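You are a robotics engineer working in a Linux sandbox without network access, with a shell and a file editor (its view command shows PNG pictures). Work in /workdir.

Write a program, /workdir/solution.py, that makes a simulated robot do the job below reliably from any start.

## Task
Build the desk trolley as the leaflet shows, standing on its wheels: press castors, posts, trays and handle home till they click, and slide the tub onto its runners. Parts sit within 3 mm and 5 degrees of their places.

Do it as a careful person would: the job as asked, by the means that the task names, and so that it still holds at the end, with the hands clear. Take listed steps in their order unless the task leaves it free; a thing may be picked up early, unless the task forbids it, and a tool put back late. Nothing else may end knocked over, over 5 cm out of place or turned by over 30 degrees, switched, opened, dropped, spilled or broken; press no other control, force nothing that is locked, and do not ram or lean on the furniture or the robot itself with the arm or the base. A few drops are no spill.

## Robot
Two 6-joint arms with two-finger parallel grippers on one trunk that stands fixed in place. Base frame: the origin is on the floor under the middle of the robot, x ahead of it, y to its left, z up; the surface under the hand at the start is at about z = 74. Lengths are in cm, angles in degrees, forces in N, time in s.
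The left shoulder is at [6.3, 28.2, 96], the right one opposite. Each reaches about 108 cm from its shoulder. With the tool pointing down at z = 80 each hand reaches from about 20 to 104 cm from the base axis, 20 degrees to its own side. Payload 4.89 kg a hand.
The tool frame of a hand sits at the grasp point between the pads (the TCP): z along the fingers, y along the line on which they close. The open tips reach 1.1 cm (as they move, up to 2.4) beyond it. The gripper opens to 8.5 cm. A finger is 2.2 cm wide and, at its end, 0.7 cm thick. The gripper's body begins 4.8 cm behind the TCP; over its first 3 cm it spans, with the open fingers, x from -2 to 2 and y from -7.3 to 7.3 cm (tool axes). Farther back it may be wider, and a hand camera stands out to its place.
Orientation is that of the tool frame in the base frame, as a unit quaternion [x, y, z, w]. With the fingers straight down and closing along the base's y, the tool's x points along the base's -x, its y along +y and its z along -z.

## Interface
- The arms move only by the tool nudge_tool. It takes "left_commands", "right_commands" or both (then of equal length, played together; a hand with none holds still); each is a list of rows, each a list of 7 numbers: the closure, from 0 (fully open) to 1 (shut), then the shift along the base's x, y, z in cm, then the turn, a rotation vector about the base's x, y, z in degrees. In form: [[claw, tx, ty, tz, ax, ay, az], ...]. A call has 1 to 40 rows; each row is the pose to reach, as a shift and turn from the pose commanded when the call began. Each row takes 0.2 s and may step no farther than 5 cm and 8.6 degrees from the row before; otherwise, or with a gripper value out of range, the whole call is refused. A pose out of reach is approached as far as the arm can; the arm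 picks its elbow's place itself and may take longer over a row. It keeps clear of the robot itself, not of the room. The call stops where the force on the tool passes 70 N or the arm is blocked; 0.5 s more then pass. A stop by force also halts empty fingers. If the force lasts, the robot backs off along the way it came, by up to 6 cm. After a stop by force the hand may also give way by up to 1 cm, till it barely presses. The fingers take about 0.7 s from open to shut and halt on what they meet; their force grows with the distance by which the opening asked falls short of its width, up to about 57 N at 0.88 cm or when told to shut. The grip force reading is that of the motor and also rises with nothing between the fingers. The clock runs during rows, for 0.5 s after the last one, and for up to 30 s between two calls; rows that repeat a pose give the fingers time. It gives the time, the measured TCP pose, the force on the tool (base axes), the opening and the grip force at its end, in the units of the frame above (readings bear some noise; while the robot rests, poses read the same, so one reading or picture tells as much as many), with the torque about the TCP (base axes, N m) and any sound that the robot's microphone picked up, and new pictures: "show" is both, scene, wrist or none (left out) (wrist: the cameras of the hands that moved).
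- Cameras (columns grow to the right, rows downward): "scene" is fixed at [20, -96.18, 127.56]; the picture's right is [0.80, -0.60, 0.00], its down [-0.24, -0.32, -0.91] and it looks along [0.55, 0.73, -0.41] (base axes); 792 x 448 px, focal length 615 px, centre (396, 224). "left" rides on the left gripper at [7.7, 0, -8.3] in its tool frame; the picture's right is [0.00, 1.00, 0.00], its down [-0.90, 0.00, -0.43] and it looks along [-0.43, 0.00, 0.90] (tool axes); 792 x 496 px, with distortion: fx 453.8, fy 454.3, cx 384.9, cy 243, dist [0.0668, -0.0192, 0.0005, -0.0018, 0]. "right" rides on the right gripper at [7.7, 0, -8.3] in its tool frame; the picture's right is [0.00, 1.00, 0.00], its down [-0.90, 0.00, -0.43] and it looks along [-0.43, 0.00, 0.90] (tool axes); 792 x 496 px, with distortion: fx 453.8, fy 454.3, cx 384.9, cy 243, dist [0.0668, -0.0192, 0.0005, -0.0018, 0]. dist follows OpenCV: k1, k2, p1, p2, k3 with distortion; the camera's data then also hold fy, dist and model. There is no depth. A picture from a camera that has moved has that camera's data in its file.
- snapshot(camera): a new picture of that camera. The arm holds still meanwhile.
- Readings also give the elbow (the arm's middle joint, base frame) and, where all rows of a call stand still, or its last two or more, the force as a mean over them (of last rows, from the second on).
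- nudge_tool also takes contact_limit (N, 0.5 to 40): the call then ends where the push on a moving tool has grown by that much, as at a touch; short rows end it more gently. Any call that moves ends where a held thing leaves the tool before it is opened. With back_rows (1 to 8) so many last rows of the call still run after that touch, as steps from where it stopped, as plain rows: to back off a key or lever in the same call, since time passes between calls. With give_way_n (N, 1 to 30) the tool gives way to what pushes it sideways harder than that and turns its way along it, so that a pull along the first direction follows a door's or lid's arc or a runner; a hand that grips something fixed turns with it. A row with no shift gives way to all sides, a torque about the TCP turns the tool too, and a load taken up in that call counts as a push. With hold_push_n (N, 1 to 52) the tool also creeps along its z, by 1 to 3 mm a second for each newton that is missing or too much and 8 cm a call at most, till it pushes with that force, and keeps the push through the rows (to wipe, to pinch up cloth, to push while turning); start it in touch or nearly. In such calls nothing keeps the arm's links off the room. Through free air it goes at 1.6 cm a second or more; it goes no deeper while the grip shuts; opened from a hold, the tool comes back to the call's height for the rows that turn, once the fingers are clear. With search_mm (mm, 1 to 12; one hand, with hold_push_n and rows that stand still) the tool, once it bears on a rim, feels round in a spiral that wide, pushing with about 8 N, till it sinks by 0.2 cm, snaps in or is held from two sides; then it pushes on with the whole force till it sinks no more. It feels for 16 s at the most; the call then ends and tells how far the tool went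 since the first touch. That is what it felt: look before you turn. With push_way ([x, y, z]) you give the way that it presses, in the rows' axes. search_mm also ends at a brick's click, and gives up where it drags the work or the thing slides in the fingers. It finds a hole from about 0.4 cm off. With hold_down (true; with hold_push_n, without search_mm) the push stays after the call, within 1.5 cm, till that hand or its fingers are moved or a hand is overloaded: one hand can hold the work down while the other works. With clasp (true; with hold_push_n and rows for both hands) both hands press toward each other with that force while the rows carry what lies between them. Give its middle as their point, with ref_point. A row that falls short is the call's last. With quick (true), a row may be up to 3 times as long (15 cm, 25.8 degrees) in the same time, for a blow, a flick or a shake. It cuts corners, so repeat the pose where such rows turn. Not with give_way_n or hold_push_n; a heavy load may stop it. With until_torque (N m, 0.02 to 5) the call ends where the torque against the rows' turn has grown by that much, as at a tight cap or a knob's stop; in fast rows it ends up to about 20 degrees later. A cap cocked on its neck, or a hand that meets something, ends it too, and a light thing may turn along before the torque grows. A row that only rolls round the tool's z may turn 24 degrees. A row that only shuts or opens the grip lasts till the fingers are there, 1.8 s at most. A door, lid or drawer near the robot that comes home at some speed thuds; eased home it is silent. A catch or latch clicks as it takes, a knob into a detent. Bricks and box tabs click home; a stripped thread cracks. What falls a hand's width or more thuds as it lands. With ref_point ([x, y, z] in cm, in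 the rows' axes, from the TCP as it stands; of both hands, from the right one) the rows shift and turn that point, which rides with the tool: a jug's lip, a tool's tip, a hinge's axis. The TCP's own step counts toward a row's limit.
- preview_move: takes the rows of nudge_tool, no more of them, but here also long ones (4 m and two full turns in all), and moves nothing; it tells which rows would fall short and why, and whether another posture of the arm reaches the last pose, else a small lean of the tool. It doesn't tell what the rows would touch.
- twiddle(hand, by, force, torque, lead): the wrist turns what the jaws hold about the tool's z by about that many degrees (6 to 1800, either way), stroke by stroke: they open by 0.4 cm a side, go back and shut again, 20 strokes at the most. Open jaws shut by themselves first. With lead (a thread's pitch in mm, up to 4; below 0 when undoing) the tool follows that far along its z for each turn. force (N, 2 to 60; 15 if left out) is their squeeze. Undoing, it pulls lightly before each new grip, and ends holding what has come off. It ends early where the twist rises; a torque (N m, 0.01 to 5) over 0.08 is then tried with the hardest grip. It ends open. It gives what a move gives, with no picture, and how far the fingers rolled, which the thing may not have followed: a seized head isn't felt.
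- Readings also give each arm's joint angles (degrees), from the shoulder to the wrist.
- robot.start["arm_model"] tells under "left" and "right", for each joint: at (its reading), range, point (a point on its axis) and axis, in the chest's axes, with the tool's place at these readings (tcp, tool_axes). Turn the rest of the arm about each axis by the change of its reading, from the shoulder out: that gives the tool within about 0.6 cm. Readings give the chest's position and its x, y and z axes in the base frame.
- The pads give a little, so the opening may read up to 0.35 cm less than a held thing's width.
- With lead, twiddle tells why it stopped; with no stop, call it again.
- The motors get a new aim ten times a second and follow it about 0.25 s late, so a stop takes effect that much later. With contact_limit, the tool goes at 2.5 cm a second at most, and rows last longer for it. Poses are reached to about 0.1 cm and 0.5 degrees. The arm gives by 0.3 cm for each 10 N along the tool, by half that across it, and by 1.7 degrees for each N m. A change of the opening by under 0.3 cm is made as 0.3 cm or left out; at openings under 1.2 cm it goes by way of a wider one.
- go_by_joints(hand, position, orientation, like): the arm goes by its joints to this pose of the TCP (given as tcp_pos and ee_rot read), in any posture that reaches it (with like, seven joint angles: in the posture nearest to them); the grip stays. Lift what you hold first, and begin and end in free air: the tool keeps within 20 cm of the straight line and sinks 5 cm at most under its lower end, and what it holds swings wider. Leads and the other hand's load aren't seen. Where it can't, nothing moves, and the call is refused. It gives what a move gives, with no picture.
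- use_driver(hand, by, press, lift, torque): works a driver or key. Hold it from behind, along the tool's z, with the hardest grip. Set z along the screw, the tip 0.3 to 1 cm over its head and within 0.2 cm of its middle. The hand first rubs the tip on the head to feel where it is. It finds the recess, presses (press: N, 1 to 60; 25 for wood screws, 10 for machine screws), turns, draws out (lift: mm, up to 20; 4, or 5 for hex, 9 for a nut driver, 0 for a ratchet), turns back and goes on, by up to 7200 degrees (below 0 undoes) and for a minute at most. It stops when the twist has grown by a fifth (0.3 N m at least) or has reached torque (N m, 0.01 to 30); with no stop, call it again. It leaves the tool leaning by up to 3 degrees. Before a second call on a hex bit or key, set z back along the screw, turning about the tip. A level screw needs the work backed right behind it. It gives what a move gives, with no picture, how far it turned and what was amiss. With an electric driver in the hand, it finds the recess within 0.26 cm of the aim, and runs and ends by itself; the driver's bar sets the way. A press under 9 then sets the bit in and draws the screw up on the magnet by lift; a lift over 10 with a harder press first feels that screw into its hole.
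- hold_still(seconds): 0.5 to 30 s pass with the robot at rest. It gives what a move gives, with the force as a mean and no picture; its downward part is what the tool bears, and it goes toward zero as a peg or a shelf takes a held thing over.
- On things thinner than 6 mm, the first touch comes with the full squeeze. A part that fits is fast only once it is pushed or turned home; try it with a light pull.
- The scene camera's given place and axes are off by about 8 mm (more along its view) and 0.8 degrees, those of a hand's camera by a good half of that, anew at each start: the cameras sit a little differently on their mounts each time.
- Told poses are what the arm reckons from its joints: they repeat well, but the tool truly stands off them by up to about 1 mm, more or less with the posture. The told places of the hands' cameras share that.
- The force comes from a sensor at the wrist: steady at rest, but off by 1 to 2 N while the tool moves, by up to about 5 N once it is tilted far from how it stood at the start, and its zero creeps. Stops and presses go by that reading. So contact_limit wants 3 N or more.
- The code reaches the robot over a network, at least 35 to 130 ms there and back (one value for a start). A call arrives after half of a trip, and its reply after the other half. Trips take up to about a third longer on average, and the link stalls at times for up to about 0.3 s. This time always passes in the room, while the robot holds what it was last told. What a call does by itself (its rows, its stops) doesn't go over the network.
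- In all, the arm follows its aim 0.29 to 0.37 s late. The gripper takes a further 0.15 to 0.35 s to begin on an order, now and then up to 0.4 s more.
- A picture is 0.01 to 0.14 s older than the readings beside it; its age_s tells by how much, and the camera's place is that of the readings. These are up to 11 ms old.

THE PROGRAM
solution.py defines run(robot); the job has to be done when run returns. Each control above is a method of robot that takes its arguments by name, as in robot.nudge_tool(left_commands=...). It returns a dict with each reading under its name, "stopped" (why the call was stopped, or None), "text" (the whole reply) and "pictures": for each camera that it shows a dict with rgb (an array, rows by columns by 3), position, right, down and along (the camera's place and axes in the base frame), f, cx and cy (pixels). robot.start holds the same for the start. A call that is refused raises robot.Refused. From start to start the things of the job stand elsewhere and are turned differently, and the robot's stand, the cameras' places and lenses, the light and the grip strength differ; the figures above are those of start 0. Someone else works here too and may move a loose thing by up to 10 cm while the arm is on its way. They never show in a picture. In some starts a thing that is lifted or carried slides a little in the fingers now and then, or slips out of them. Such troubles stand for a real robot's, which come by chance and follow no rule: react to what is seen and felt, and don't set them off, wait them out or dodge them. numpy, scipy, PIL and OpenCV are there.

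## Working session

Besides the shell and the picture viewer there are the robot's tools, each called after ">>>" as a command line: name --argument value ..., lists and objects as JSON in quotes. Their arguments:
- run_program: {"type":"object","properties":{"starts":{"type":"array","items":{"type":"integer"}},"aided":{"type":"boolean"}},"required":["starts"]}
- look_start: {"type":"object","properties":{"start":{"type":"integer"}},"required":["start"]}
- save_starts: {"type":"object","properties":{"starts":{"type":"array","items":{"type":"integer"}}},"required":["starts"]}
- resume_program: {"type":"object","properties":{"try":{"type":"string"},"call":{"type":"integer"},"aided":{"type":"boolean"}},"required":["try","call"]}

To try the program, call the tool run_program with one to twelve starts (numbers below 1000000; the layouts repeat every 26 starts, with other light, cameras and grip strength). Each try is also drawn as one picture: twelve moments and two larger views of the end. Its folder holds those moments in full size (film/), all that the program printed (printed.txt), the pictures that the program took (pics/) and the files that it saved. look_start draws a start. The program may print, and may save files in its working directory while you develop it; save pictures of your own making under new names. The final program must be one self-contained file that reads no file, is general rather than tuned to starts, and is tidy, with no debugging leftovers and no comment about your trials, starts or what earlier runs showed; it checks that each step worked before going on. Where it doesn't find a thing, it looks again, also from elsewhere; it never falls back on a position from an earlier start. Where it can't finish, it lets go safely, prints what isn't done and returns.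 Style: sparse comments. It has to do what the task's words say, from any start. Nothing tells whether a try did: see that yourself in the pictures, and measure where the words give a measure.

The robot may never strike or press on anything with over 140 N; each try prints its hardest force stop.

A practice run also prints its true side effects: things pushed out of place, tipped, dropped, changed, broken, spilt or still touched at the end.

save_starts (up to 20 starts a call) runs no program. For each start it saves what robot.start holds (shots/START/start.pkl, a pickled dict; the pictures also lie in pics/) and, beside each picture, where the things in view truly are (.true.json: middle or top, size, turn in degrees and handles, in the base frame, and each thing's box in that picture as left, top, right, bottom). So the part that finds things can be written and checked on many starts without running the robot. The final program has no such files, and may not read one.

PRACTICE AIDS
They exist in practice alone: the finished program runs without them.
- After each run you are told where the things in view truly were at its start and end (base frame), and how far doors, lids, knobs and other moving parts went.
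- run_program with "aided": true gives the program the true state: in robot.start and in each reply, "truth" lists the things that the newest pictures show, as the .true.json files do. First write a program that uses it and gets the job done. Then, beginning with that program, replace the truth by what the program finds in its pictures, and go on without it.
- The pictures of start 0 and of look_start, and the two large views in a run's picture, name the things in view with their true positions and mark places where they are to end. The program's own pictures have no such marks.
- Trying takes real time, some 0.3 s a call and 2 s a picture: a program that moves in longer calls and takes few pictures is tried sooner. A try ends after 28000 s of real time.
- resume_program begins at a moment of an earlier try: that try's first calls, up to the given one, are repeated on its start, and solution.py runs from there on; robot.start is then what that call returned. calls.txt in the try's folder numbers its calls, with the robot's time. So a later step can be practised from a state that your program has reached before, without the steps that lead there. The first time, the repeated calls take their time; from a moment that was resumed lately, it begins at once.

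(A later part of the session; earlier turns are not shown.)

```bash
cd /workdir && cat src/a_geom.py src/b_shape.py src/d_vision.py
```

```text
"""Builds the desk trolley: castors, posts, shelf, posts, top, handle, tub."""
import itertools

import cv2
import numpy as np
from scipy.spatial.transform import Rotation

HANDS = ("left", "right")
X, Y, Z = np.eye(3)
DOWN = np.diag([-1.0, 1.0, -1.0])
MIRROR = np.diag([1.0, -1.0, 1.0])
TABLE = 74.0


class Trouble(Exception):
    """A step could not be done."""


# ---------------------------------------------------------------- geometry

def unit(v):
    v = np.asarray(v, float)
    return v / np.maximum(np.linalg.norm(v, axis=-1, keepdims=True), 1e-12)


def turn(axis, degrees):
    return cv2.Rodrigues(unit(axis) * np.radians(degrees))[0]


def turn_vector(R):
    return np.degrees(Rotation.from_matrix(R).as_rotvec())


def angle(a, b):
    return np.degrees(np.arccos(np.clip(unit(a) @ unit(b), -1, 1)))


def heading(v):
    return np.degrees(np.arctan2(v[1], v[0]))


def wrap(degrees, period=360):
    return (degrees + period / 2) % period - period / 2


def pose(R=None, p=(0, 0, 0)):
    T = np.eye(4)
    T[:3, 3] = p
    if R is not None:
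        T[:3, :3] = R
    return T


def flat(x, y, z, yaw):
    return pose(turn(Z, yaw), (x, y, z))


def inv(T):
    return pose(T[:3, :3].T, -T[:3, :3].T @ T[:3, 3])


def apply(T, P):
    return np.asarray(P, float) @ T[:3, :3].T + T[:3, 3]


def shifted(T, d):
    return pose(T[:3, :3], T[:3, 3] + d)


def swung(T, R, about):
    return pose(R @ T[:3, :3], R @ (T[:3, 3] - about) + about)


def frame(z, y):
    """Axes with the given z, and y as near as can be to the given one."""
    z = unit(z)
    x = unit(np.cross(y, z))
    return np.column_stack([x, np.cross(z, x), z])


def across(axis):
    return frame(axis, X if abs(unit(axis)[0]) < 0.8 else Y)


def align(a, b):
    """The least turn that takes direction a to b."""
    axis = np.cross(unit(a), unit(b))
    return turn(axis if np.linalg.norm(axis) > 1e-9 else across(a)[:, 0], angle(a, b))


def apart(A, B):
    cos = (np.trace(A[:3, :3].T @ B[:3, :3]) - 1) / 2
    return np.linalg.norm(A[:3, 3] - B[:3, 3]), np.degrees(np.arccos(np.clip(cos, -1, 1)))


# ---------------------------------------------------------------- shapes

class Shape:
    """A union of boxes and rods, with the edges that a camera sees of it."""

    def __init__(self):
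        self.boxes, self.rods, self.lines, self.rings, self.tubes = [], [], [], [], []

    def box(self, lo, hi, edges=1.0):
        lo, hi = np.minimum(lo, hi).astype(float), np.maximum(lo, hi).astype(float)
        self.boxes.append(((lo + hi) / 2, (hi - lo) / 2))
        corners = np.array(list(itertools.product(*zip(lo, hi))))
        if edges:
            for i, j in itertools.combinations(range(8), 2):
                if i ^ j in (1, 2, 4):
                    self.line(corners[i], corners[j], edges)
        return self

    def rod(self, a, b, r, edges=1.0, caps=(1.0, 1.0), r_end=None):
        a, b = np.array(a, float), np.array(b, float)
        r_end = r if r_end is None else r_end
        self.rods.append((a, b, min(r, r_end)))
        if edges:
            self.tubes.append((a, b, r, r_end, edges))
        for centre, radius, weight in ((a, r, caps[0]), (b, r_end, caps[1])):
            if weight:
                self.ring(centre, b - a, radius, weight)
        return self

    def line(self, a, b, weight=1.0):
        self.lines.append((np.array(a, float), np.array(b, float), weight))
        return self

    def ring(self, centre, axis, r, weight=1.0):
        self.rings.append((np.array(centre, float), across(axis), r, weight))
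        return self

    def edges(self, eye, step):
        """Points, tangents and weights of the edges that are in sight from eye."""
        found = []
        lines = list(self.lines)
        for a, b, ra, rb, weight in self.tubes:
            axis = unit(b - a)
            off = eye - a - axis * ((eye - a) @ axis)
            cos = (ra + (rb - ra) * ((eye - a) @ axis) / np.linalg.norm(b - a)) / (np.linalg.norm(off) + 1e-9)
            if abs(cos) < 0.95:
                for side in (-1, 1):
                    n = unit(off) * cos + side * np.cross(axis, unit(off)) * np.sqrt(1 - cos * cos)
                    lines.append((a + ra * n, b + rb * n, weight))
        for a, b, weight in lines:
            n = max(1, int(np.linalg.norm(b - a) / step))
            t = (np.arange(n)[:, None] + 0.5) / n
            found.append((a + (b - a) * t, np.tile(unit(b - a), (n, 1)), np.full(n, weight)))
        for centre, R, r, weight in self.rings:
            t = np.linspace(0, 2 * np.pi, max(14, int(2 * np.pi * r / step)), endpoint=False)[:, None]
            found.append((centre + r * (np.cos(t) * R[:, 0] + np.sin(t) * R[:, 1]),
                          np.cos(t) * R[:, 1] - np.sin(t) * R[:, 0], np.full(len(t), weight)))
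        P, along, weight = (np.concatenate(k) for k in zip(*found))
        seen = ~self.hides(eye, P + 0.04 * unit(eye - P), -0.02)
        return P[seen], along[seen], weight[seen]

    def hides(self, eye, P, grow=0.0):
        """Whether the shape lies between eye and each point."""
        D = P - eye
        D = np.where(np.abs(D) < 1e-9, 1e-9, D)
        hit = np.zeros(len(P), bool)
        for centre, half in self.boxes:
            t0, t1 = (centre - half - grow - eye) / D, (centre + half + grow - eye) / D
            enter, leave = np.minimum(t0, t1).max(1), np.maximum(t0, t1).min(1)
            hit |= (enter < leave) & (enter < 1) & (leave > 0)
        for a, b, r in self.rods:
            length, axis, o = np.linalg.norm(b - a), unit(b - a), eye - a
            da = D @ axis + 1e-12
            Dr, orad = D - da[:, None] * axis, o - (o @ axis) * axis
            A, B = (Dr * Dr).sum(1) + 1e-12, Dr @ orad
            disc = B * B - A * (orad @ orad - (r + grow) ** 2)
            root = np.sqrt(np.maximum(disc, 0))
            t0, t1 = (-grow - o @ axis) / da, (length + grow - o @ axis) / da
            enter = np.maximum((-B - root) / A, np.minimum(t0, t1))
            leave = np.minimum((-B + root) / A, np.maximum(t0, t1))
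            hit |= (disc > 0) & (enter < leave) & (enter < 1) & (leave > 0)
        return hit

    def distance(self, P):
        """Signed distance of each point from the shape."""
        best = np.full(len(P), np.inf)
        parts = [np.abs(P - centre) - half for centre, half in self.boxes]
        for a, b, r in self.rods:
            length, axis = np.linalg.norm(b - a), unit(b - a)
            h = (P - a) @ axis
            radial = np.linalg.norm(P - a - h[:, None] * axis, axis=1)
            parts.append(np.column_stack([radial - r, np.abs(h - length / 2) - length / 2]))
        for q in parts:
            best = np.minimum(best, np.linalg.norm(np.maximum(q, 0), axis=1) + np.minimum(q.max(1), 0))
        return best


# ---------------------------------------------------------------- pictures

OTHER, BLUE, CREAM, WOOD, BLACK, GREY = range(6)


class Camera:
    """What is known of one hand camera: its error on the mount, and its colour cast."""

    def __init__(self):
        self.error = np.eye(4)
        self.cast = None


def told_pose(picture):
    U, _, Vt = np.linalg.svd(np.column_stack([picture[k] for k in ("right", "down", "along")]))
    return pose(U @ Vt, picture["position"])


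class View:
    """One picture, with what hides parts of it as (shape, pose) pairs."""

    def __init__(self, picture, camera, tool=None, screens=()):
        self.camera, self.tool, self.screens = camera, tool, list(screens)
        self.told = told_pose(picture)
        self.f = np.array([picture["f"], picture.get("fy", picture["f"])])
        self.centre = np.array([picture["cx"], picture["cy"]])
        self.dist = np.array(picture.get("dist", np.zeros(5)), float)
        rgb = np.asarray(picture["rgb"], np.float32)
        self.size = np.array(rgb.shape[1::-1])
        self.image = cv2.GaussianBlur(rgb, (0, 0), 0.7)
        self.label = self._classify(cv2.GaussianBlur(rgb, (0, 0), 1.0))
        self._masks = {}

    def _classify(self, rgb):
        r, g, b = np.moveaxis(np.log(rgb + 4), 2, 0)
        warm, green, light = r - b, g - (r + b) / 2, rgb.mean(2)
        table = (warm < -0.35) & (np.abs(green) < 0.18) & (light > 35)
        if table.mean() > 0.08:
            self.camera.cast = np.median(warm[table]) + 0.63, np.median(green[table]) - 0.04
        cast = self.camera.cast or (0.0, 0.0)
        warm, green = warm - cast[0], green - cast[1]
        level = np.median(light[table]) if table.mean() > 0.08 else np.percentile(light, 60)
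        label = np.full(light.shape, OTHER, np.uint8)
        plain = np.abs(green - 0.05) < 0.2
        label[plain & (np.abs(warm) < 0.33)] = GREY
        label[plain & (warm < -0.3)] = BLUE
        label[(warm > 0.1) & (warm < 0.62) & (green > 0.19 * warm) & (green < 0.3)] = CREAM
        label[(warm > 0.42) & (green <= 0.19 * warm) & (green > -0.1)] = WOOD
        label[(light < 0.62 * level) & (np.abs(warm + 0.02) < 0.26) & (np.abs(green) < 0.11)] = BLACK
        return label

    @property
    def T(self):
        return self.told @ self.camera.error

    @property
    def eye(self):
        return self.T[:3, 3]

    def mask(self, colours):
        if colours not in self._masks:
            self._masks[colours] = cv2.GaussianBlur(np.isin(self.label, colours).astype(np.float32), (0, 0), 1.2)
        return self._masks[colours]

    def project(self, P):
        Q = apply(inv(self.T), P)
        x, y = np.moveaxis(Q[..., :2] / np.maximum(Q[..., 2:], 1e-3), -1, 0)
        r2 = np.minimum(x * x + y * y, 1.6)
        k1, k2, p1, p2, k3 = self.dist
        gain = 1 + r2 * (k1 + r2 * (k2 + r2 * k3))
        return np.stack([x * gain + 2 * p1 * x * y * (r2 < 1.6) + p2 * (r2 + 2 * x * x) * (r2 < 1.6),
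                         y * gain + p1 * (r2 + 2 * y * y) * (r2 < 1.6) + 2 * p2 * x * y * (r2 < 1.6)],
                        -1) * self.f + self.centre

    def rays(self, uv):
        K = np.array([[self.f[0], 0, self.centre[0]], [0, self.f[1], self.centre[1]], [0, 0, 1]])
        xy = cv2.undistortPoints(np.array(uv, float).reshape(-1, 1, 2), K, self.dist).reshape(-1, 2)
        return np.column_stack([xy, np.ones(len(xy))]) @ self.T[:3, :3].T

    def on_plane(self, uv, z):
        d = self.rays(uv)
        return self.eye + d * ((z - self.eye[2]) / d[:, 2:])

    def within(self, uv, margin=3):
        return ((uv > margin) & (uv < self.size - 1 - margin)).all(-1)

    def sees(self, P, others=()):
        seen = self.within(self.project(P))
        for shape, T in self.screens + list(others):
            back = inv(T)
            seen[seen] = ~shape.hides(apply(back, self.eye), apply(back, P[seen]))
        return seen


def sample(image, uv):
    shape = uv.shape[:-1]
    uv = uv.reshape(-1, 2).astype(np.float32)
    uv = np.concatenate([uv, np.zeros((-len(uv) % 1000 or 1000 * (len(uv) == 0), 2), np.float32)])
    out = cv2.remap(image, uv.reshape(-1, 1000, 2), None, cv2.INTER_LINEAR, borderMode=cv2.BORDER_REPLICATE)
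    return out.reshape(len(uv), -1)[:int(np.prod(shape))].reshape(shape + image.shape[2:])


def match_edges(view, shape, T, reach, colours=None, others=()):
    """Pairs the shape's edges with the picture's. With colours, only its outline against that mask."""
    eye = apply(inv(T), view.eye)
    P, along, weight = shape.edges(eye, max(0.12, np.linalg.norm(eye) / 90))
    seen = view.sees(apply(T, P), others)
    P, along, weight = P[seen], along[seen], weight[seen]
    side = unit(np.cross(along, P - eye))
    if colours:
        near = [shape.hides(eye, eye + 3 * (P + 0.12 * k * side - eye)) for k in (-1, 1)]
        side = side * np.where(near[0], 1, -1)[:, None]
        P, along, side, weight = (k[near[0] != near[1]] for k in (P, along, side, np.ones(len(P))))
    W = apply(T, P)
    uv = view.project(W)
    tangent = unit(view.project(apply(T, P + 0.01 * along)) - uv)
    normal = tangent[:, ::-1] * (1, -1)
    normal *= np.where(((view.project(apply(T, P + 0.01 * side)) - uv) * normal).sum(1) < 0, -1, 1)[:, None]
    s = np.arange(-reach - 1.5, reach + 1.75, 0.5)
    spots = uv[:, None] + s[:, None] * normal[:, None]
    image = view.mask(colours) if colours else view.image
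    profile = sum(sample(image, spots + k * tangent[:, None]) for k in (-1.3, 0, 1.3)) / 3
    slope = profile[:, :-4] - profile[:, 4:]
    if colours:
        slope = slope / 0.2
    else:
        slope = np.linalg.norm(slope, axis=2) / (4 + 0.03 * profile[:, 2:-2].mean(2))
    s = s[3:-3]
    before, peak, after = slope[:, :-2], slope[:, 1:-1], slope[:, 2:]
    score = np.where((peak >= before) & (peak > after) & (peak > 1), np.sqrt(np.clip(peak, 0, 8)), 0)
    best = (score * np.exp(-0.7 * (s / reach) ** 2)).argmax(1)
    pick = np.arange(len(P)), best
    found = score[pick] > 0
    offset = s[best] + 0.25 * (after - before)[pick] / np.maximum((2 * peak - before - after)[pick], 1e-6)
    strength = np.where(found, np.clip(peak[pick] / 3, 0, 1), 0)
    return P, normal, (uv * normal).sum(1) + np.where(found, offset, 0), weight, strength


class Fit:
    """A shape whose pose is sought. spread holds its leeway: shifts (cm), then turns (degrees), in axes."""

    def __init__(self, shape, T, spread, colours=(CREAM,), axes=None, pivot=(0, 0, 0)):
        self.shape, self.T, self.colours, self.pivot = shape, T.copy(), colours, np.array(pivot, float)
        axes = np.eye(3) if axes is None else axes
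        scale = np.concatenate([spread[:3], np.radians(spread[3:])])
        self.basis = np.kron(np.eye(2), axes) * scale
        self.gone = np.zeros(6)
        self.score, self.count, self.error = 0.0, 0, np.full(6, np.inf)

    def step(self, x):
        move = self.basis @ x
        self.T = shifted(swung(self.T, cv2.Rodrigues(move[3:])[0], apply(self.T, self.pivot)), move[:3])
        self.gone += x


COARSE = ((16, True), (10, True), (6, True), (4, False), (3, False), (2, False), (2, False))
NEAR = COARSE[1:]
FINE = COARSE[3:]


def adjust(views, fits, plan=COARSE, cameras=(), others=()):
    """Moves the fits, and the given cameras on their mounts, till the edges agree with the views."""
    bodies = list(fits) + list(cameras)
    n = 6 * len(bodies)
    for reach, outline in plan:
        pairs = []
        for view in views:
            for k, fit in enumerate(fits):
                if view in getattr(fit, "views", views):
                    rest = list(others) + [(f.shape, f.T) for f in fits if f is not fit and view in getattr(f, "views", views)]
                    pairs.append((view, k) + match_edges(view, fit.shape, fit.T, reach,
                                                         fit.colours if outline else None, rest))
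        for sweep in range(3):
            H = np.eye(n)
            g = -np.concatenate([b.gone for b in bodies])
            tally = np.zeros((len(fits), 2))
            for view, k, P, normal, target, weight, strength in pairs:
                fit, R = fits[k], view.T[:3, :3]
                W = apply(fit.T, P)
                miss = target - (view.project(W) * normal).sum(1)
                Q = (W - view.eye) @ R
                dQ = normal * view.f / Q[:, 2:]
                dQ = np.column_stack([dQ, -(dQ * Q[:, :2]).sum(1) / Q[:, 2]])
                dW = dQ @ R.T
                J = np.zeros((len(P), n))
                J[:, 6 * k:6 * k + 6] = np.hstack([dW, np.cross(W - apply(fit.T, fit.pivot), dW)]) @ fit.basis
                for j, mount in enumerate(cameras, len(fits)):
                    if mount.camera is view.camera:
                        J[:, 6 * j:6 * j + 6] = -np.hstack([dQ, np.cross(Q, dQ)]) @ mount.basis
                width = max(0.7, reach * 0.4 / (1 + 0.5 * sweep))
                w = weight * strength / (1 + (miss / width) ** 2) ** 2 / (2.0 * width) ** 2
                H += J.T @ (J * w[:, None])
                g += J.T @ (w * miss)
                tally[k] += (weight * (strength > 0) * np.exp(-(miss / 1.5) ** 2)).sum(), weight.sum()
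            x = np.linalg.solve(H, g)
            for j, body in enumerate(bodies):
                body.step(x[6 * j:6 * j + 6])
    spread = np.linalg.inv(H)
    for k, fit in enumerate(fits):
        fit.score, fit.count = tally[k, 0] / (tally[k, 1] + 5), tally[k, 0]
        fit.error = np.sqrt(np.diag(fit.basis @ spread[6 * k:6 * k + 6, 6 * k:6 * k + 6] @ fit.basis.T))
    return fits[0]


class Mount:
    """A camera's place on its mount, as something to adjust."""

    def __init__(self, camera):
        self.camera = camera
        self.basis = np.diag([0.6, 0.6, 1.0] + [np.radians(0.7)] * 3)
        self.gone = np.zeros(6)

    def step(self, x):
        move = self.basis @ x
        self.camera.error = self.camera.error @ pose(cv2.Rodrigues(move[3:])[0], move[:3])
        self.gone += x
```

```bash
cd /workdir && cat dev/xlib.py dev/xm.py dev/xb.sh; cat dev/e6.py
```

```text
import numpy as np, cv2, pickle, time
from scipy.spatial.transform import Rotation as Rot

DOWN = np.diag([-1.0, 1.0, -1.0])
MIR = np.diag([1.0, -1.0, 1.0])
def rz(d): return Rot.from_euler('z', d, degrees=True).as_matrix()
def ry(d): return Rot.from_euler('y', d, degrees=True).as_matrix()
def rx(d): return Rot.from_euler('x', d, degrees=True).as_matrix()
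CAM_T = np.array([7.7, 0, -8.3])
LO = np.array([-170, -95, 2, -66, -170, -175.]); HI = np.array([170, 112, 164, 273, 170, 175.])

def ik(h, p, R):
    p = np.array(p, float)
    if h == 'left': p, R = MIR @ p, MIR @ R @ MIR
    w = p - 24.2 * R[:, 2] - [6, -42, 96]
    rho = np.hypot(w[0], w[1])
    q1 = np.degrees(np.arctan2(w[1], w[0]) - np.arcsin(13.4 / rho))
    th, b, c = Rot.from_matrix(rz(-q1) @ R @ DOWN).as_euler('YXZ', degrees=True)
    r = np.sqrt(rho ** 2 - 13.4 ** 2) - 10 * np.cos(np.radians(th)); z = w[2] + 10 * np.sin(np.radians(th))
    c4 = (r * r + z * z - 42.5 ** 2 - 39.2 ** 2) / (2 * 42.5 * 39.2)
    if abs(c4) > 1: return None
    q4 = np.arccos(c4)
    q2 = np.arctan2(r, z) - np.arctan2(39.2 * np.sin(q4), 42.5 + 39.2 * np.cos(q4))
    q2, q4 = np.degrees(q2), np.degrees(q4)
    return np.array([q1, q2, q4, q2 + q4 - th, 90 - b, -c])

def fk(h, q):
    th = q[1] + q[2] - q[3]
    a, b = np.radians(q[1]), np.radians(q[1] + q[2])
    R = rz(q[0]) @ ry(th) @ rx(90 - q[4]) @ DOWN @ rz(q[5])
    w = np.array([42.5 * np.sin(a) + 39.2 * np.sin(b), 13.4, 42.5 * np.cos(a) + 39.2 * np.cos(b)]) + ry(th) @ [10, 0, 0]
    p = rz(q[0]) @ w + [6, -42, 96] + 24.2 * R[:, 2]
    return (MIR @ p, MIR @ R @ MIR) if h == 'left' else (p, R)

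def ok(h, p, R):
    q = ik(h, p, R)
    return q is not None and (q > LO + 3).all() and (q < HI - 3).all() and q[2] > 10 and q[4] > 8

def campose(target, dist, yaw=0, pitch=0, roll=0):
    Rc = rz(yaw) @ ry(-pitch) @ rz(roll)
    R = Rc @ ry(25.4) @ DOWN
    along = R @ np.array([-0.429, 0, 0.903])
    return np.array(target) - along * dist - R @ CAM_T, R

class X:
    def __init__(s, robot):
        s.r = robot; s.last = robot.start
        s.p = {}; s.R = {}
        for h in ('left', 'right'): s.sync(h)
        s.g = {h: 0.0 for h in ('left', 'right')}
    def sync(s, h):
        s.p[h] = np.array(s.last[h + '_tcp_pos']); s.R[h] = Rot.from_quat(s.last[h + '_ee_rot']).as_matrix()
    def move(s, h, p=None, R=None, g=None, step=4.0, hold=0, quiet=False, **kw):
        p = s.p[h] if p is None else np.array(p, float)
        R = s.R[h] if R is None else R
        if g is not None: s.g[h] = g
        q0, q1 = ik(h, s.p[h], s.R[h]), ik(h, p, R)
        if q1 is None: print('no ik', h, p); return None
        if q0 is None: q0 = np.delete(np.array(s.last[h + '_joint angles']), 2)
        n = int(max(1, np.ceil(np.linalg.norm(p - s.p[h]) / step)))
        while True:
            Rs = [s.R[h]] + [fk(h, q0 + (q1 - q0) * (i + 1) / n)[1] for i in range(n - 1)] + [R]
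            if Rot.from_matrix(R @ s.R[h].T).magnitude() < 0.3: Rs = [Rot.from_rotvec(Rot.from_matrix(R @ s.R[h].T).as_rotvec() * i / n).as_matrix() @ s.R[h] for i in range(n + 1)]
            if max(np.degrees(Rot.from_matrix(Rs[i + 1] @ Rs[i].T).magnitude()) for i in range(n)) < 7: break
            n += 1
        ps = [s.p[h] + (p - s.p[h]) * i / n for i in range(n + 1)]
        i = 0
        while i < n:
            j = min(n, i + 18)
            rows = [[s.g[h], *(ps[k] - ps[i]), *np.degrees(Rot.from_matrix(Rs[k] @ Rs[i].T).as_rotvec())] for k in range(i + 1, j + 1)]
            if j == n: rows += [rows[-1]] * hold
            s.last = s.r.nudge_tool(**{h + '_commands': [[float(v) for v in r] for r in rows]}, **kw)
            i = j
            if s.last['stopped']: break
        s.p[h], s.R[h] = p, R
        err = np.array(s.last[h + '_tcp_pos']) - p
        if s.last['stopped'] or np.linalg.norm(err) > 5.0 or 'hold_push_n' in kw or 'give_way_n' in kw:
            if not quiet: print('move', h, p.round(2), 'stopped', s.last['stopped'], 'err', err.round(2))
            s.sync(h)
        return s.last
    def st(s, h, tag=''):
        L = s.last
        extra = [l for l in L['text'].split('\n') if not l.startswith(('left_', 'right_', 'chest', 't:', 'left joints', 'right joints'))]
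        print(tag, 't', L['t'], h, L[h + '_tcp_pos'], 'cmd', s.p[h].round(2), 'F', L[h + '_ft_force'], 'T', L[h + '_torque'], 'w', L[h + '_grip_width'], L[h + '_gripper_force'], extra)
    def snap(s, cam, name):
        r = s.r.snapshot(camera=cam)
        pic = r['pictures'][cam]
        pickle.dump(dict(pic=pic, cam=cam, truth=r.get('truth'), last={k: v for k, v in s.last.items() if k != 'pictures'}), open(name + '.pkl', 'wb'))
        cv2.imwrite(name + '.png', pic['rgb'][..., ::-1])
        return r
    def aim(s, h, target, dist, yaw=0, pitch=0, roll=0, **kw):
        p, R = campose(target, dist, yaw, pitch, roll)
        if not ok(h, p, R): print('aim not ok', h, target, dist, yaw, pitch, roll); return None
        return s.move(h, p, R, **kw)
np.set_printoptions(precision=2,suppress=True,linewidth=160)
def m_base(a=9.2,b=5.7,R=1.43,h=2.6,wx=10.34,wy=6.85,r=0.82,h2=3.92,rh=0.384):
    s=Shape().box((-wx,-b+1.3,0),(wx,b-1.3,h),0).box((-a+1.3,-wy,0),(a-1.3,wy,h),0)
    for k in (-1,1):
        for z in (0,h):
            s.line((k*wx,-b+1.5,z),(k*wx,b-1.5,z)); s.line((-a+1.5,k*wy,z),(a-1.5,k*wy,z))
        for j in (-1,1):
            s.rod((k*a,j*b,0),(k*a,j*b,h),R).rod((k*a,j*b,h),(k*a,j*b,h2),r,caps=(0.3,1)).ring((k*a,j*b,h2),Z,rh,3)
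    return s
def m_shelf(a=9.2,b=5.7,R=1.43,h=2.6,wx=10.34,wy=6.85,t=0.64,hw=2.55,rh=0.8):
    s=Shape()
    for k in (-1,1):
        s.box((k*wx,-b+1.3,0),(k*(wx-t),b-1.3,hw)).box((-a+1.3,k*wy,0),(a-1.3,k*(wy-t),hw))
        for j in (-1,1):
            s.rod((k*a,j*b,0),(k*a,j*b,h),R).ring((k*a,j*b,h),Z,rh,3)
    return s
def m_castor(L=1.1,rs=0.38,rc=0.735,tc=0.34,rn=0.69,rn2=0.6,ox=.885,oz=2.34,R=1.425,w=1.33,ri=.956,hx=0.92,hz=2.22,hr=1.52,hw=1.32):
    s=Shape().rod((0,0,-L),(0,0,0),rs,caps=(1,0)).rod((0,0,0),(0,0,tc),rc).rod((0,0,tc),(0,0,1.3),rn,caps=(0,0),r_end=rn2)
    s.rod((ox,-w,oz),(ox,w,oz),R,caps=(1.5,1.5))
    s.rod((hx,-hw,hz),(hx,hw,hz),hr,caps=(.3,.3))
    for k in (-1,1): s.ring((ox,k*w,oz),Y,ri,2)
    return s
def CT(c,yaw,tilt=52.3):
    R=turn(Z,yaw)@turn(Y,tilt); return pose(R,np.array(c)+R[:,2]*0.4)
cams={h:Camera() for h in HANDS}
for h,e in pickle.load(open('/workdir/tmp/cal0.pkl','rb')).items(): cams[h].error=e
def look(x,h,name):
    return View(x.snap(h,name)['pictures'][h],cams[h])
def tool(x,h): return pose(Rot.from_quat(x.last[h+'_ee_rot']).as_matrix(),x.last[h+'_tcp_pos'])
def go(x,h,T,**kw): return x.move(h,T[:3,3],T[:3,:3],**kw)
def claw(w): return float(np.clip(1-w/8.52,0,1))
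def tr(r,name):
    return [(t['centre'],t['yaw'],t['tilt']) for t in r['truth'] if name in t['name']]
AX=np.array([0.885,0,2.34])
def m_hand(w,cam=True):
    tip=2.35-5.7*(1-np.sqrt(1-(max(w/2-0.55,0)/5.7)**2)); s=Shape(); g=w/2
    for k in (-1,1):
        s.box((-1.1,k*g,tip-3.75),(1.1,k*(g+0.7),tip))
        s.box((-0.7,k*(g+0.7),tip-3.75),(0.7,k*(g+1.35),tip-0.6))
        s.box((-1.4,k*(g+0.1),tip-5.6),(1.4,k*(g+2.8),tip-3.7))
        s.rod((0,k*(g+2.0),tip-4.8),(0,k*(4.9+0.08*w),-7.2-0.25*w),1.2)
        s.rod((0,k*(g+0.9),tip-5.0),(0,k*1.3,-8),1.1)
    s.box((-2,-4.2,-10.5),(2,4.2,-4.9))
    s.rod((0,0,-19),(0,0,-10),3.8)
    s.box((-5.4,-1.7,-12),(-2.9,1.7,-8.2))
    if cam: s.box((6.2,-1.7,-11.5),(9.9,1.7,-8.0)).rod((3.5,0,-12.3),(7.5,0,-10.3),0.7)
    return s

def heard(x): return [l for l in x.last['text'].split('\n') if not l.startswith(('left','right','chest','t:','stops so'))]
def F(x,h): return np.array(x.last[h+'_ft_force'])
def boot(robot):
    if 'right_tcp_pos' not in robot.start: robot.start=robot.hold_still(seconds=0.5)
    x=XX(robot)
    for h in HANDS:
        x.g[h]=1 if robot.start[h+'_gripper_force']>20 else claw(robot.start[h+'_grip_width'])
    return x
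def show(robot,tag):
    r=robot.snapshot(camera='scene'); print(tag,tr(r,'base'),[t for t in tr(r,'post') if t[0][2]>81],[t for t in tr(r,'shelf') if t[0][2]>77],[t for t in tr(r,'top')+tr(r,'tub')+tr(r,'handle') if t[0][2]>85])
    cv2.imwrite(tag+'.png',r['pictures']['scene']['rgb'][...,::-1]); return r
def P4(T): return '%.2f %.2f %.2f yaw %.2f tilt %.2f'%(*T[:3,3],heading(T[:3,0]),angle(T[:3,2],Z))
def hand_screen(x,h): return [(m_hand(x.last[h+'_grip_width'],False),tool(x,h))]
def see_tray(x,h,T,tag,others=(),spread=(.5,.5,.05,.1,.1,3),plan=None):
    v=look(x,h,tag); v.screens=hand_screen(x,h)
    f=adjust([v],[Fit(m_shelf(),T,list(spread))],plan or NEAR,others=others); print(tag,P4(f.T),'score %.2f n %d'%(f.score,f.count)); return f.T
CORN=[(9.2,5.7),(9.2,-5.7),(-9.2,-5.7),(-9.2,5.7)]
def press(x,h,T,depths,f0,d=(0,0,-1),limit=45):
    for dz in depths:
        go(x,h,shifted(T,np.array(d)*dz),hold=1); f=F(x,h)-f0
        print('  ',dz,tool(x,h)[:3,3]-T[:3,3],f,heard(x))
        if heard(x) or np.linalg.norm(f)>limit: break
def put_post(x,h,P,S,c,tag,lean=25,pick_yaw=-47):
    R=rz(pick_yaw)@ry(-lean)@DOWN
    x.move(h,[P[0],P[1],max(x.p[h][2],97)],R,g=claw(3.6)); x.move(h,P+[0,0,3],R); x.move(h,P+[0,0,-1.2],R,step=2,hold=1)
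    x.move(h,g=1,hold=5); w=x.last[h+'_grip_width']
    if abs(w-2)>0.1: raise Trouble(w)
    hole=apply(S,(c[0],c[1],2.6)); zc=hole[2]+8.5+10
    x.move(h,[P[0],P[1],zc]); R=rz(heading(hole-[6,42 if h=='left' else -42,0]))@ry(-lean)@DOWN
    x.move(h,hole+[0,0,8.5+(2 if hole[2]>85 else 2)+8],R) if ok(h,hole+[0,0,18.5],R) else x.move(h,hole+[0,0,8.5+10]-unit(hole-[6,42,hole[2]])*4,R)
    x.move(h,hole+[0,0,8.5+1.5],R,hold=1)
    return R
def m_tub(fx=6.61,fy=6.2,h=3.6,t=0.17,ox=5.75,oy=5.7,ix=5.68,iy=5.63):
    s=Shape()
    for k in (-1,1):
        s.box((k*fx,-fy,h-t),(k*ix,fy,h),0).box((-fx,k*fy,h-t),(fx,k*iy,h),0)
        s.box((k*ox,-oy+.3,0.2),(k*(ix-.1),oy-.3,h-.3),0).box((-ox+.3,k*oy,0.2),(ox-.3,k*(iy-.1),h-.3),0)
        for (x,y,z) in ((fx,fy,h),(fx,fy,h-t),(ix,iy,h)):
            s.line((k*x,-y,z),(k*x,y,z)); s.line((-x,k*y,z),(x,k*y,z))
    return s
#!/bin/bash
# experiment build: src parts + xlib + given file
cd /workdir; cat src/a_*.py src/b_*.py src/d_*.py > solution.py; sed 's/class X:/class XX:/' dev/xlib.py >> solution.py; cat dev/xm.py $1 >> solution.py
def run(robot):
    x=boot(robot); h='right'
    x.move('left',[50,40,105],DOWN)
    B=np.array([81.45,-11.48])
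    cs=[(84.4,-33.4),(63.55,-16.3),(68.85,-17.8),(65.45,-22.8)]
    holes=[((5.7,-9.2),-45,0),((5.7,9.2),30,-20),((-5.7,9.2),135,0),((-5.7,-9.2),-135,0)]
    for n,(c,(d,psi,lean)) in enumerate(zip(cs,holes)):
        for it in range(2):
            if it==0: x.aim(h,[c[0],c[1],75],25,0,0)
            t=min([t for t in tr(robot.snapshot(camera=h),'castor') if t[0][2]<76],key=lambda t:np.hypot(t[0][0]-c[0],t[0][1]-c[1]))
            c,yaw=t[0],t[1]
            C=CT(c,yaw); ax=apply(C,AX)
            k=0 if abs(wrap(yaw))<90 else 180
            G=pose(rz(yaw+k)@DOWN,ax+[0,0,0.9])
            go(x,h,shifted(G,[0,0,7]),g=claw(3.7))
        go(x,h,G,step=2,hold=1)
        x.move(h,g=1,hold=5); print('grip',t,x.last[h+'_grip_width'])
        go(x,h,shifted(G,[0,0,12]))
        hole=np.array([B[0]+d[0],B[1]+d[1],77.92]); R=rz(psi)@ry(lean)@rz(k)@DOWN; u=rz(psi)@[1,0,0]; v=rz(psi)@[0,1,0]; o3=-0.9*R[:,2]
        x.move(h,hole+[0,0,10]+o3,R); x.move(h,hole+[0,0,4.6]+o3,R,hold=1); f0=F(x,h)
        r=robot.snapshot(camera=h); t=[t for t in tr(r,'castor') if t[0][2]>78]; print(t)
        tilt=t[0][2] if t else 18
        off=-(rz(0)@ry(-tilt)@(np.array([0,0,-1.1])-AX))
        def at(du,dz):
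            x.move(h,hole+u*du+[0,0,3.44+dz]+o3,R,hold=1)
            a=tool(x,h)[:3,3]-hole-[0,0,3.44]-o3; f=F(x,h)-f0
            print((round(float(du),2),dz),np.array([a@u,a@v,a[2]]),np.array([f@u,f@v,f[2]]),heard(x))
            return heard(x) or f[2]>45
        o=off[0]
        for du,dz in ((o,0.4),(o,-0.2),(.885,-0.4),(.885,-0.7),(.885,-1.0),(.885,-1.3),(.885,-1.7),(.885,-2.0),(.885,-2.3),(.885,-2.6),(.885,-2.9)):
            if at(du,dz): break
        x.move(h,tool(x,h)[:3,3]); x.move(h,g=claw(4.5),hold=4); x.move(h,x.p[h]+[0,0,8])
        r=robot.snapshot(camera=h); print([t for t in tr(r,'castor') if t[0][2]>76],tr(r,'base'))
```

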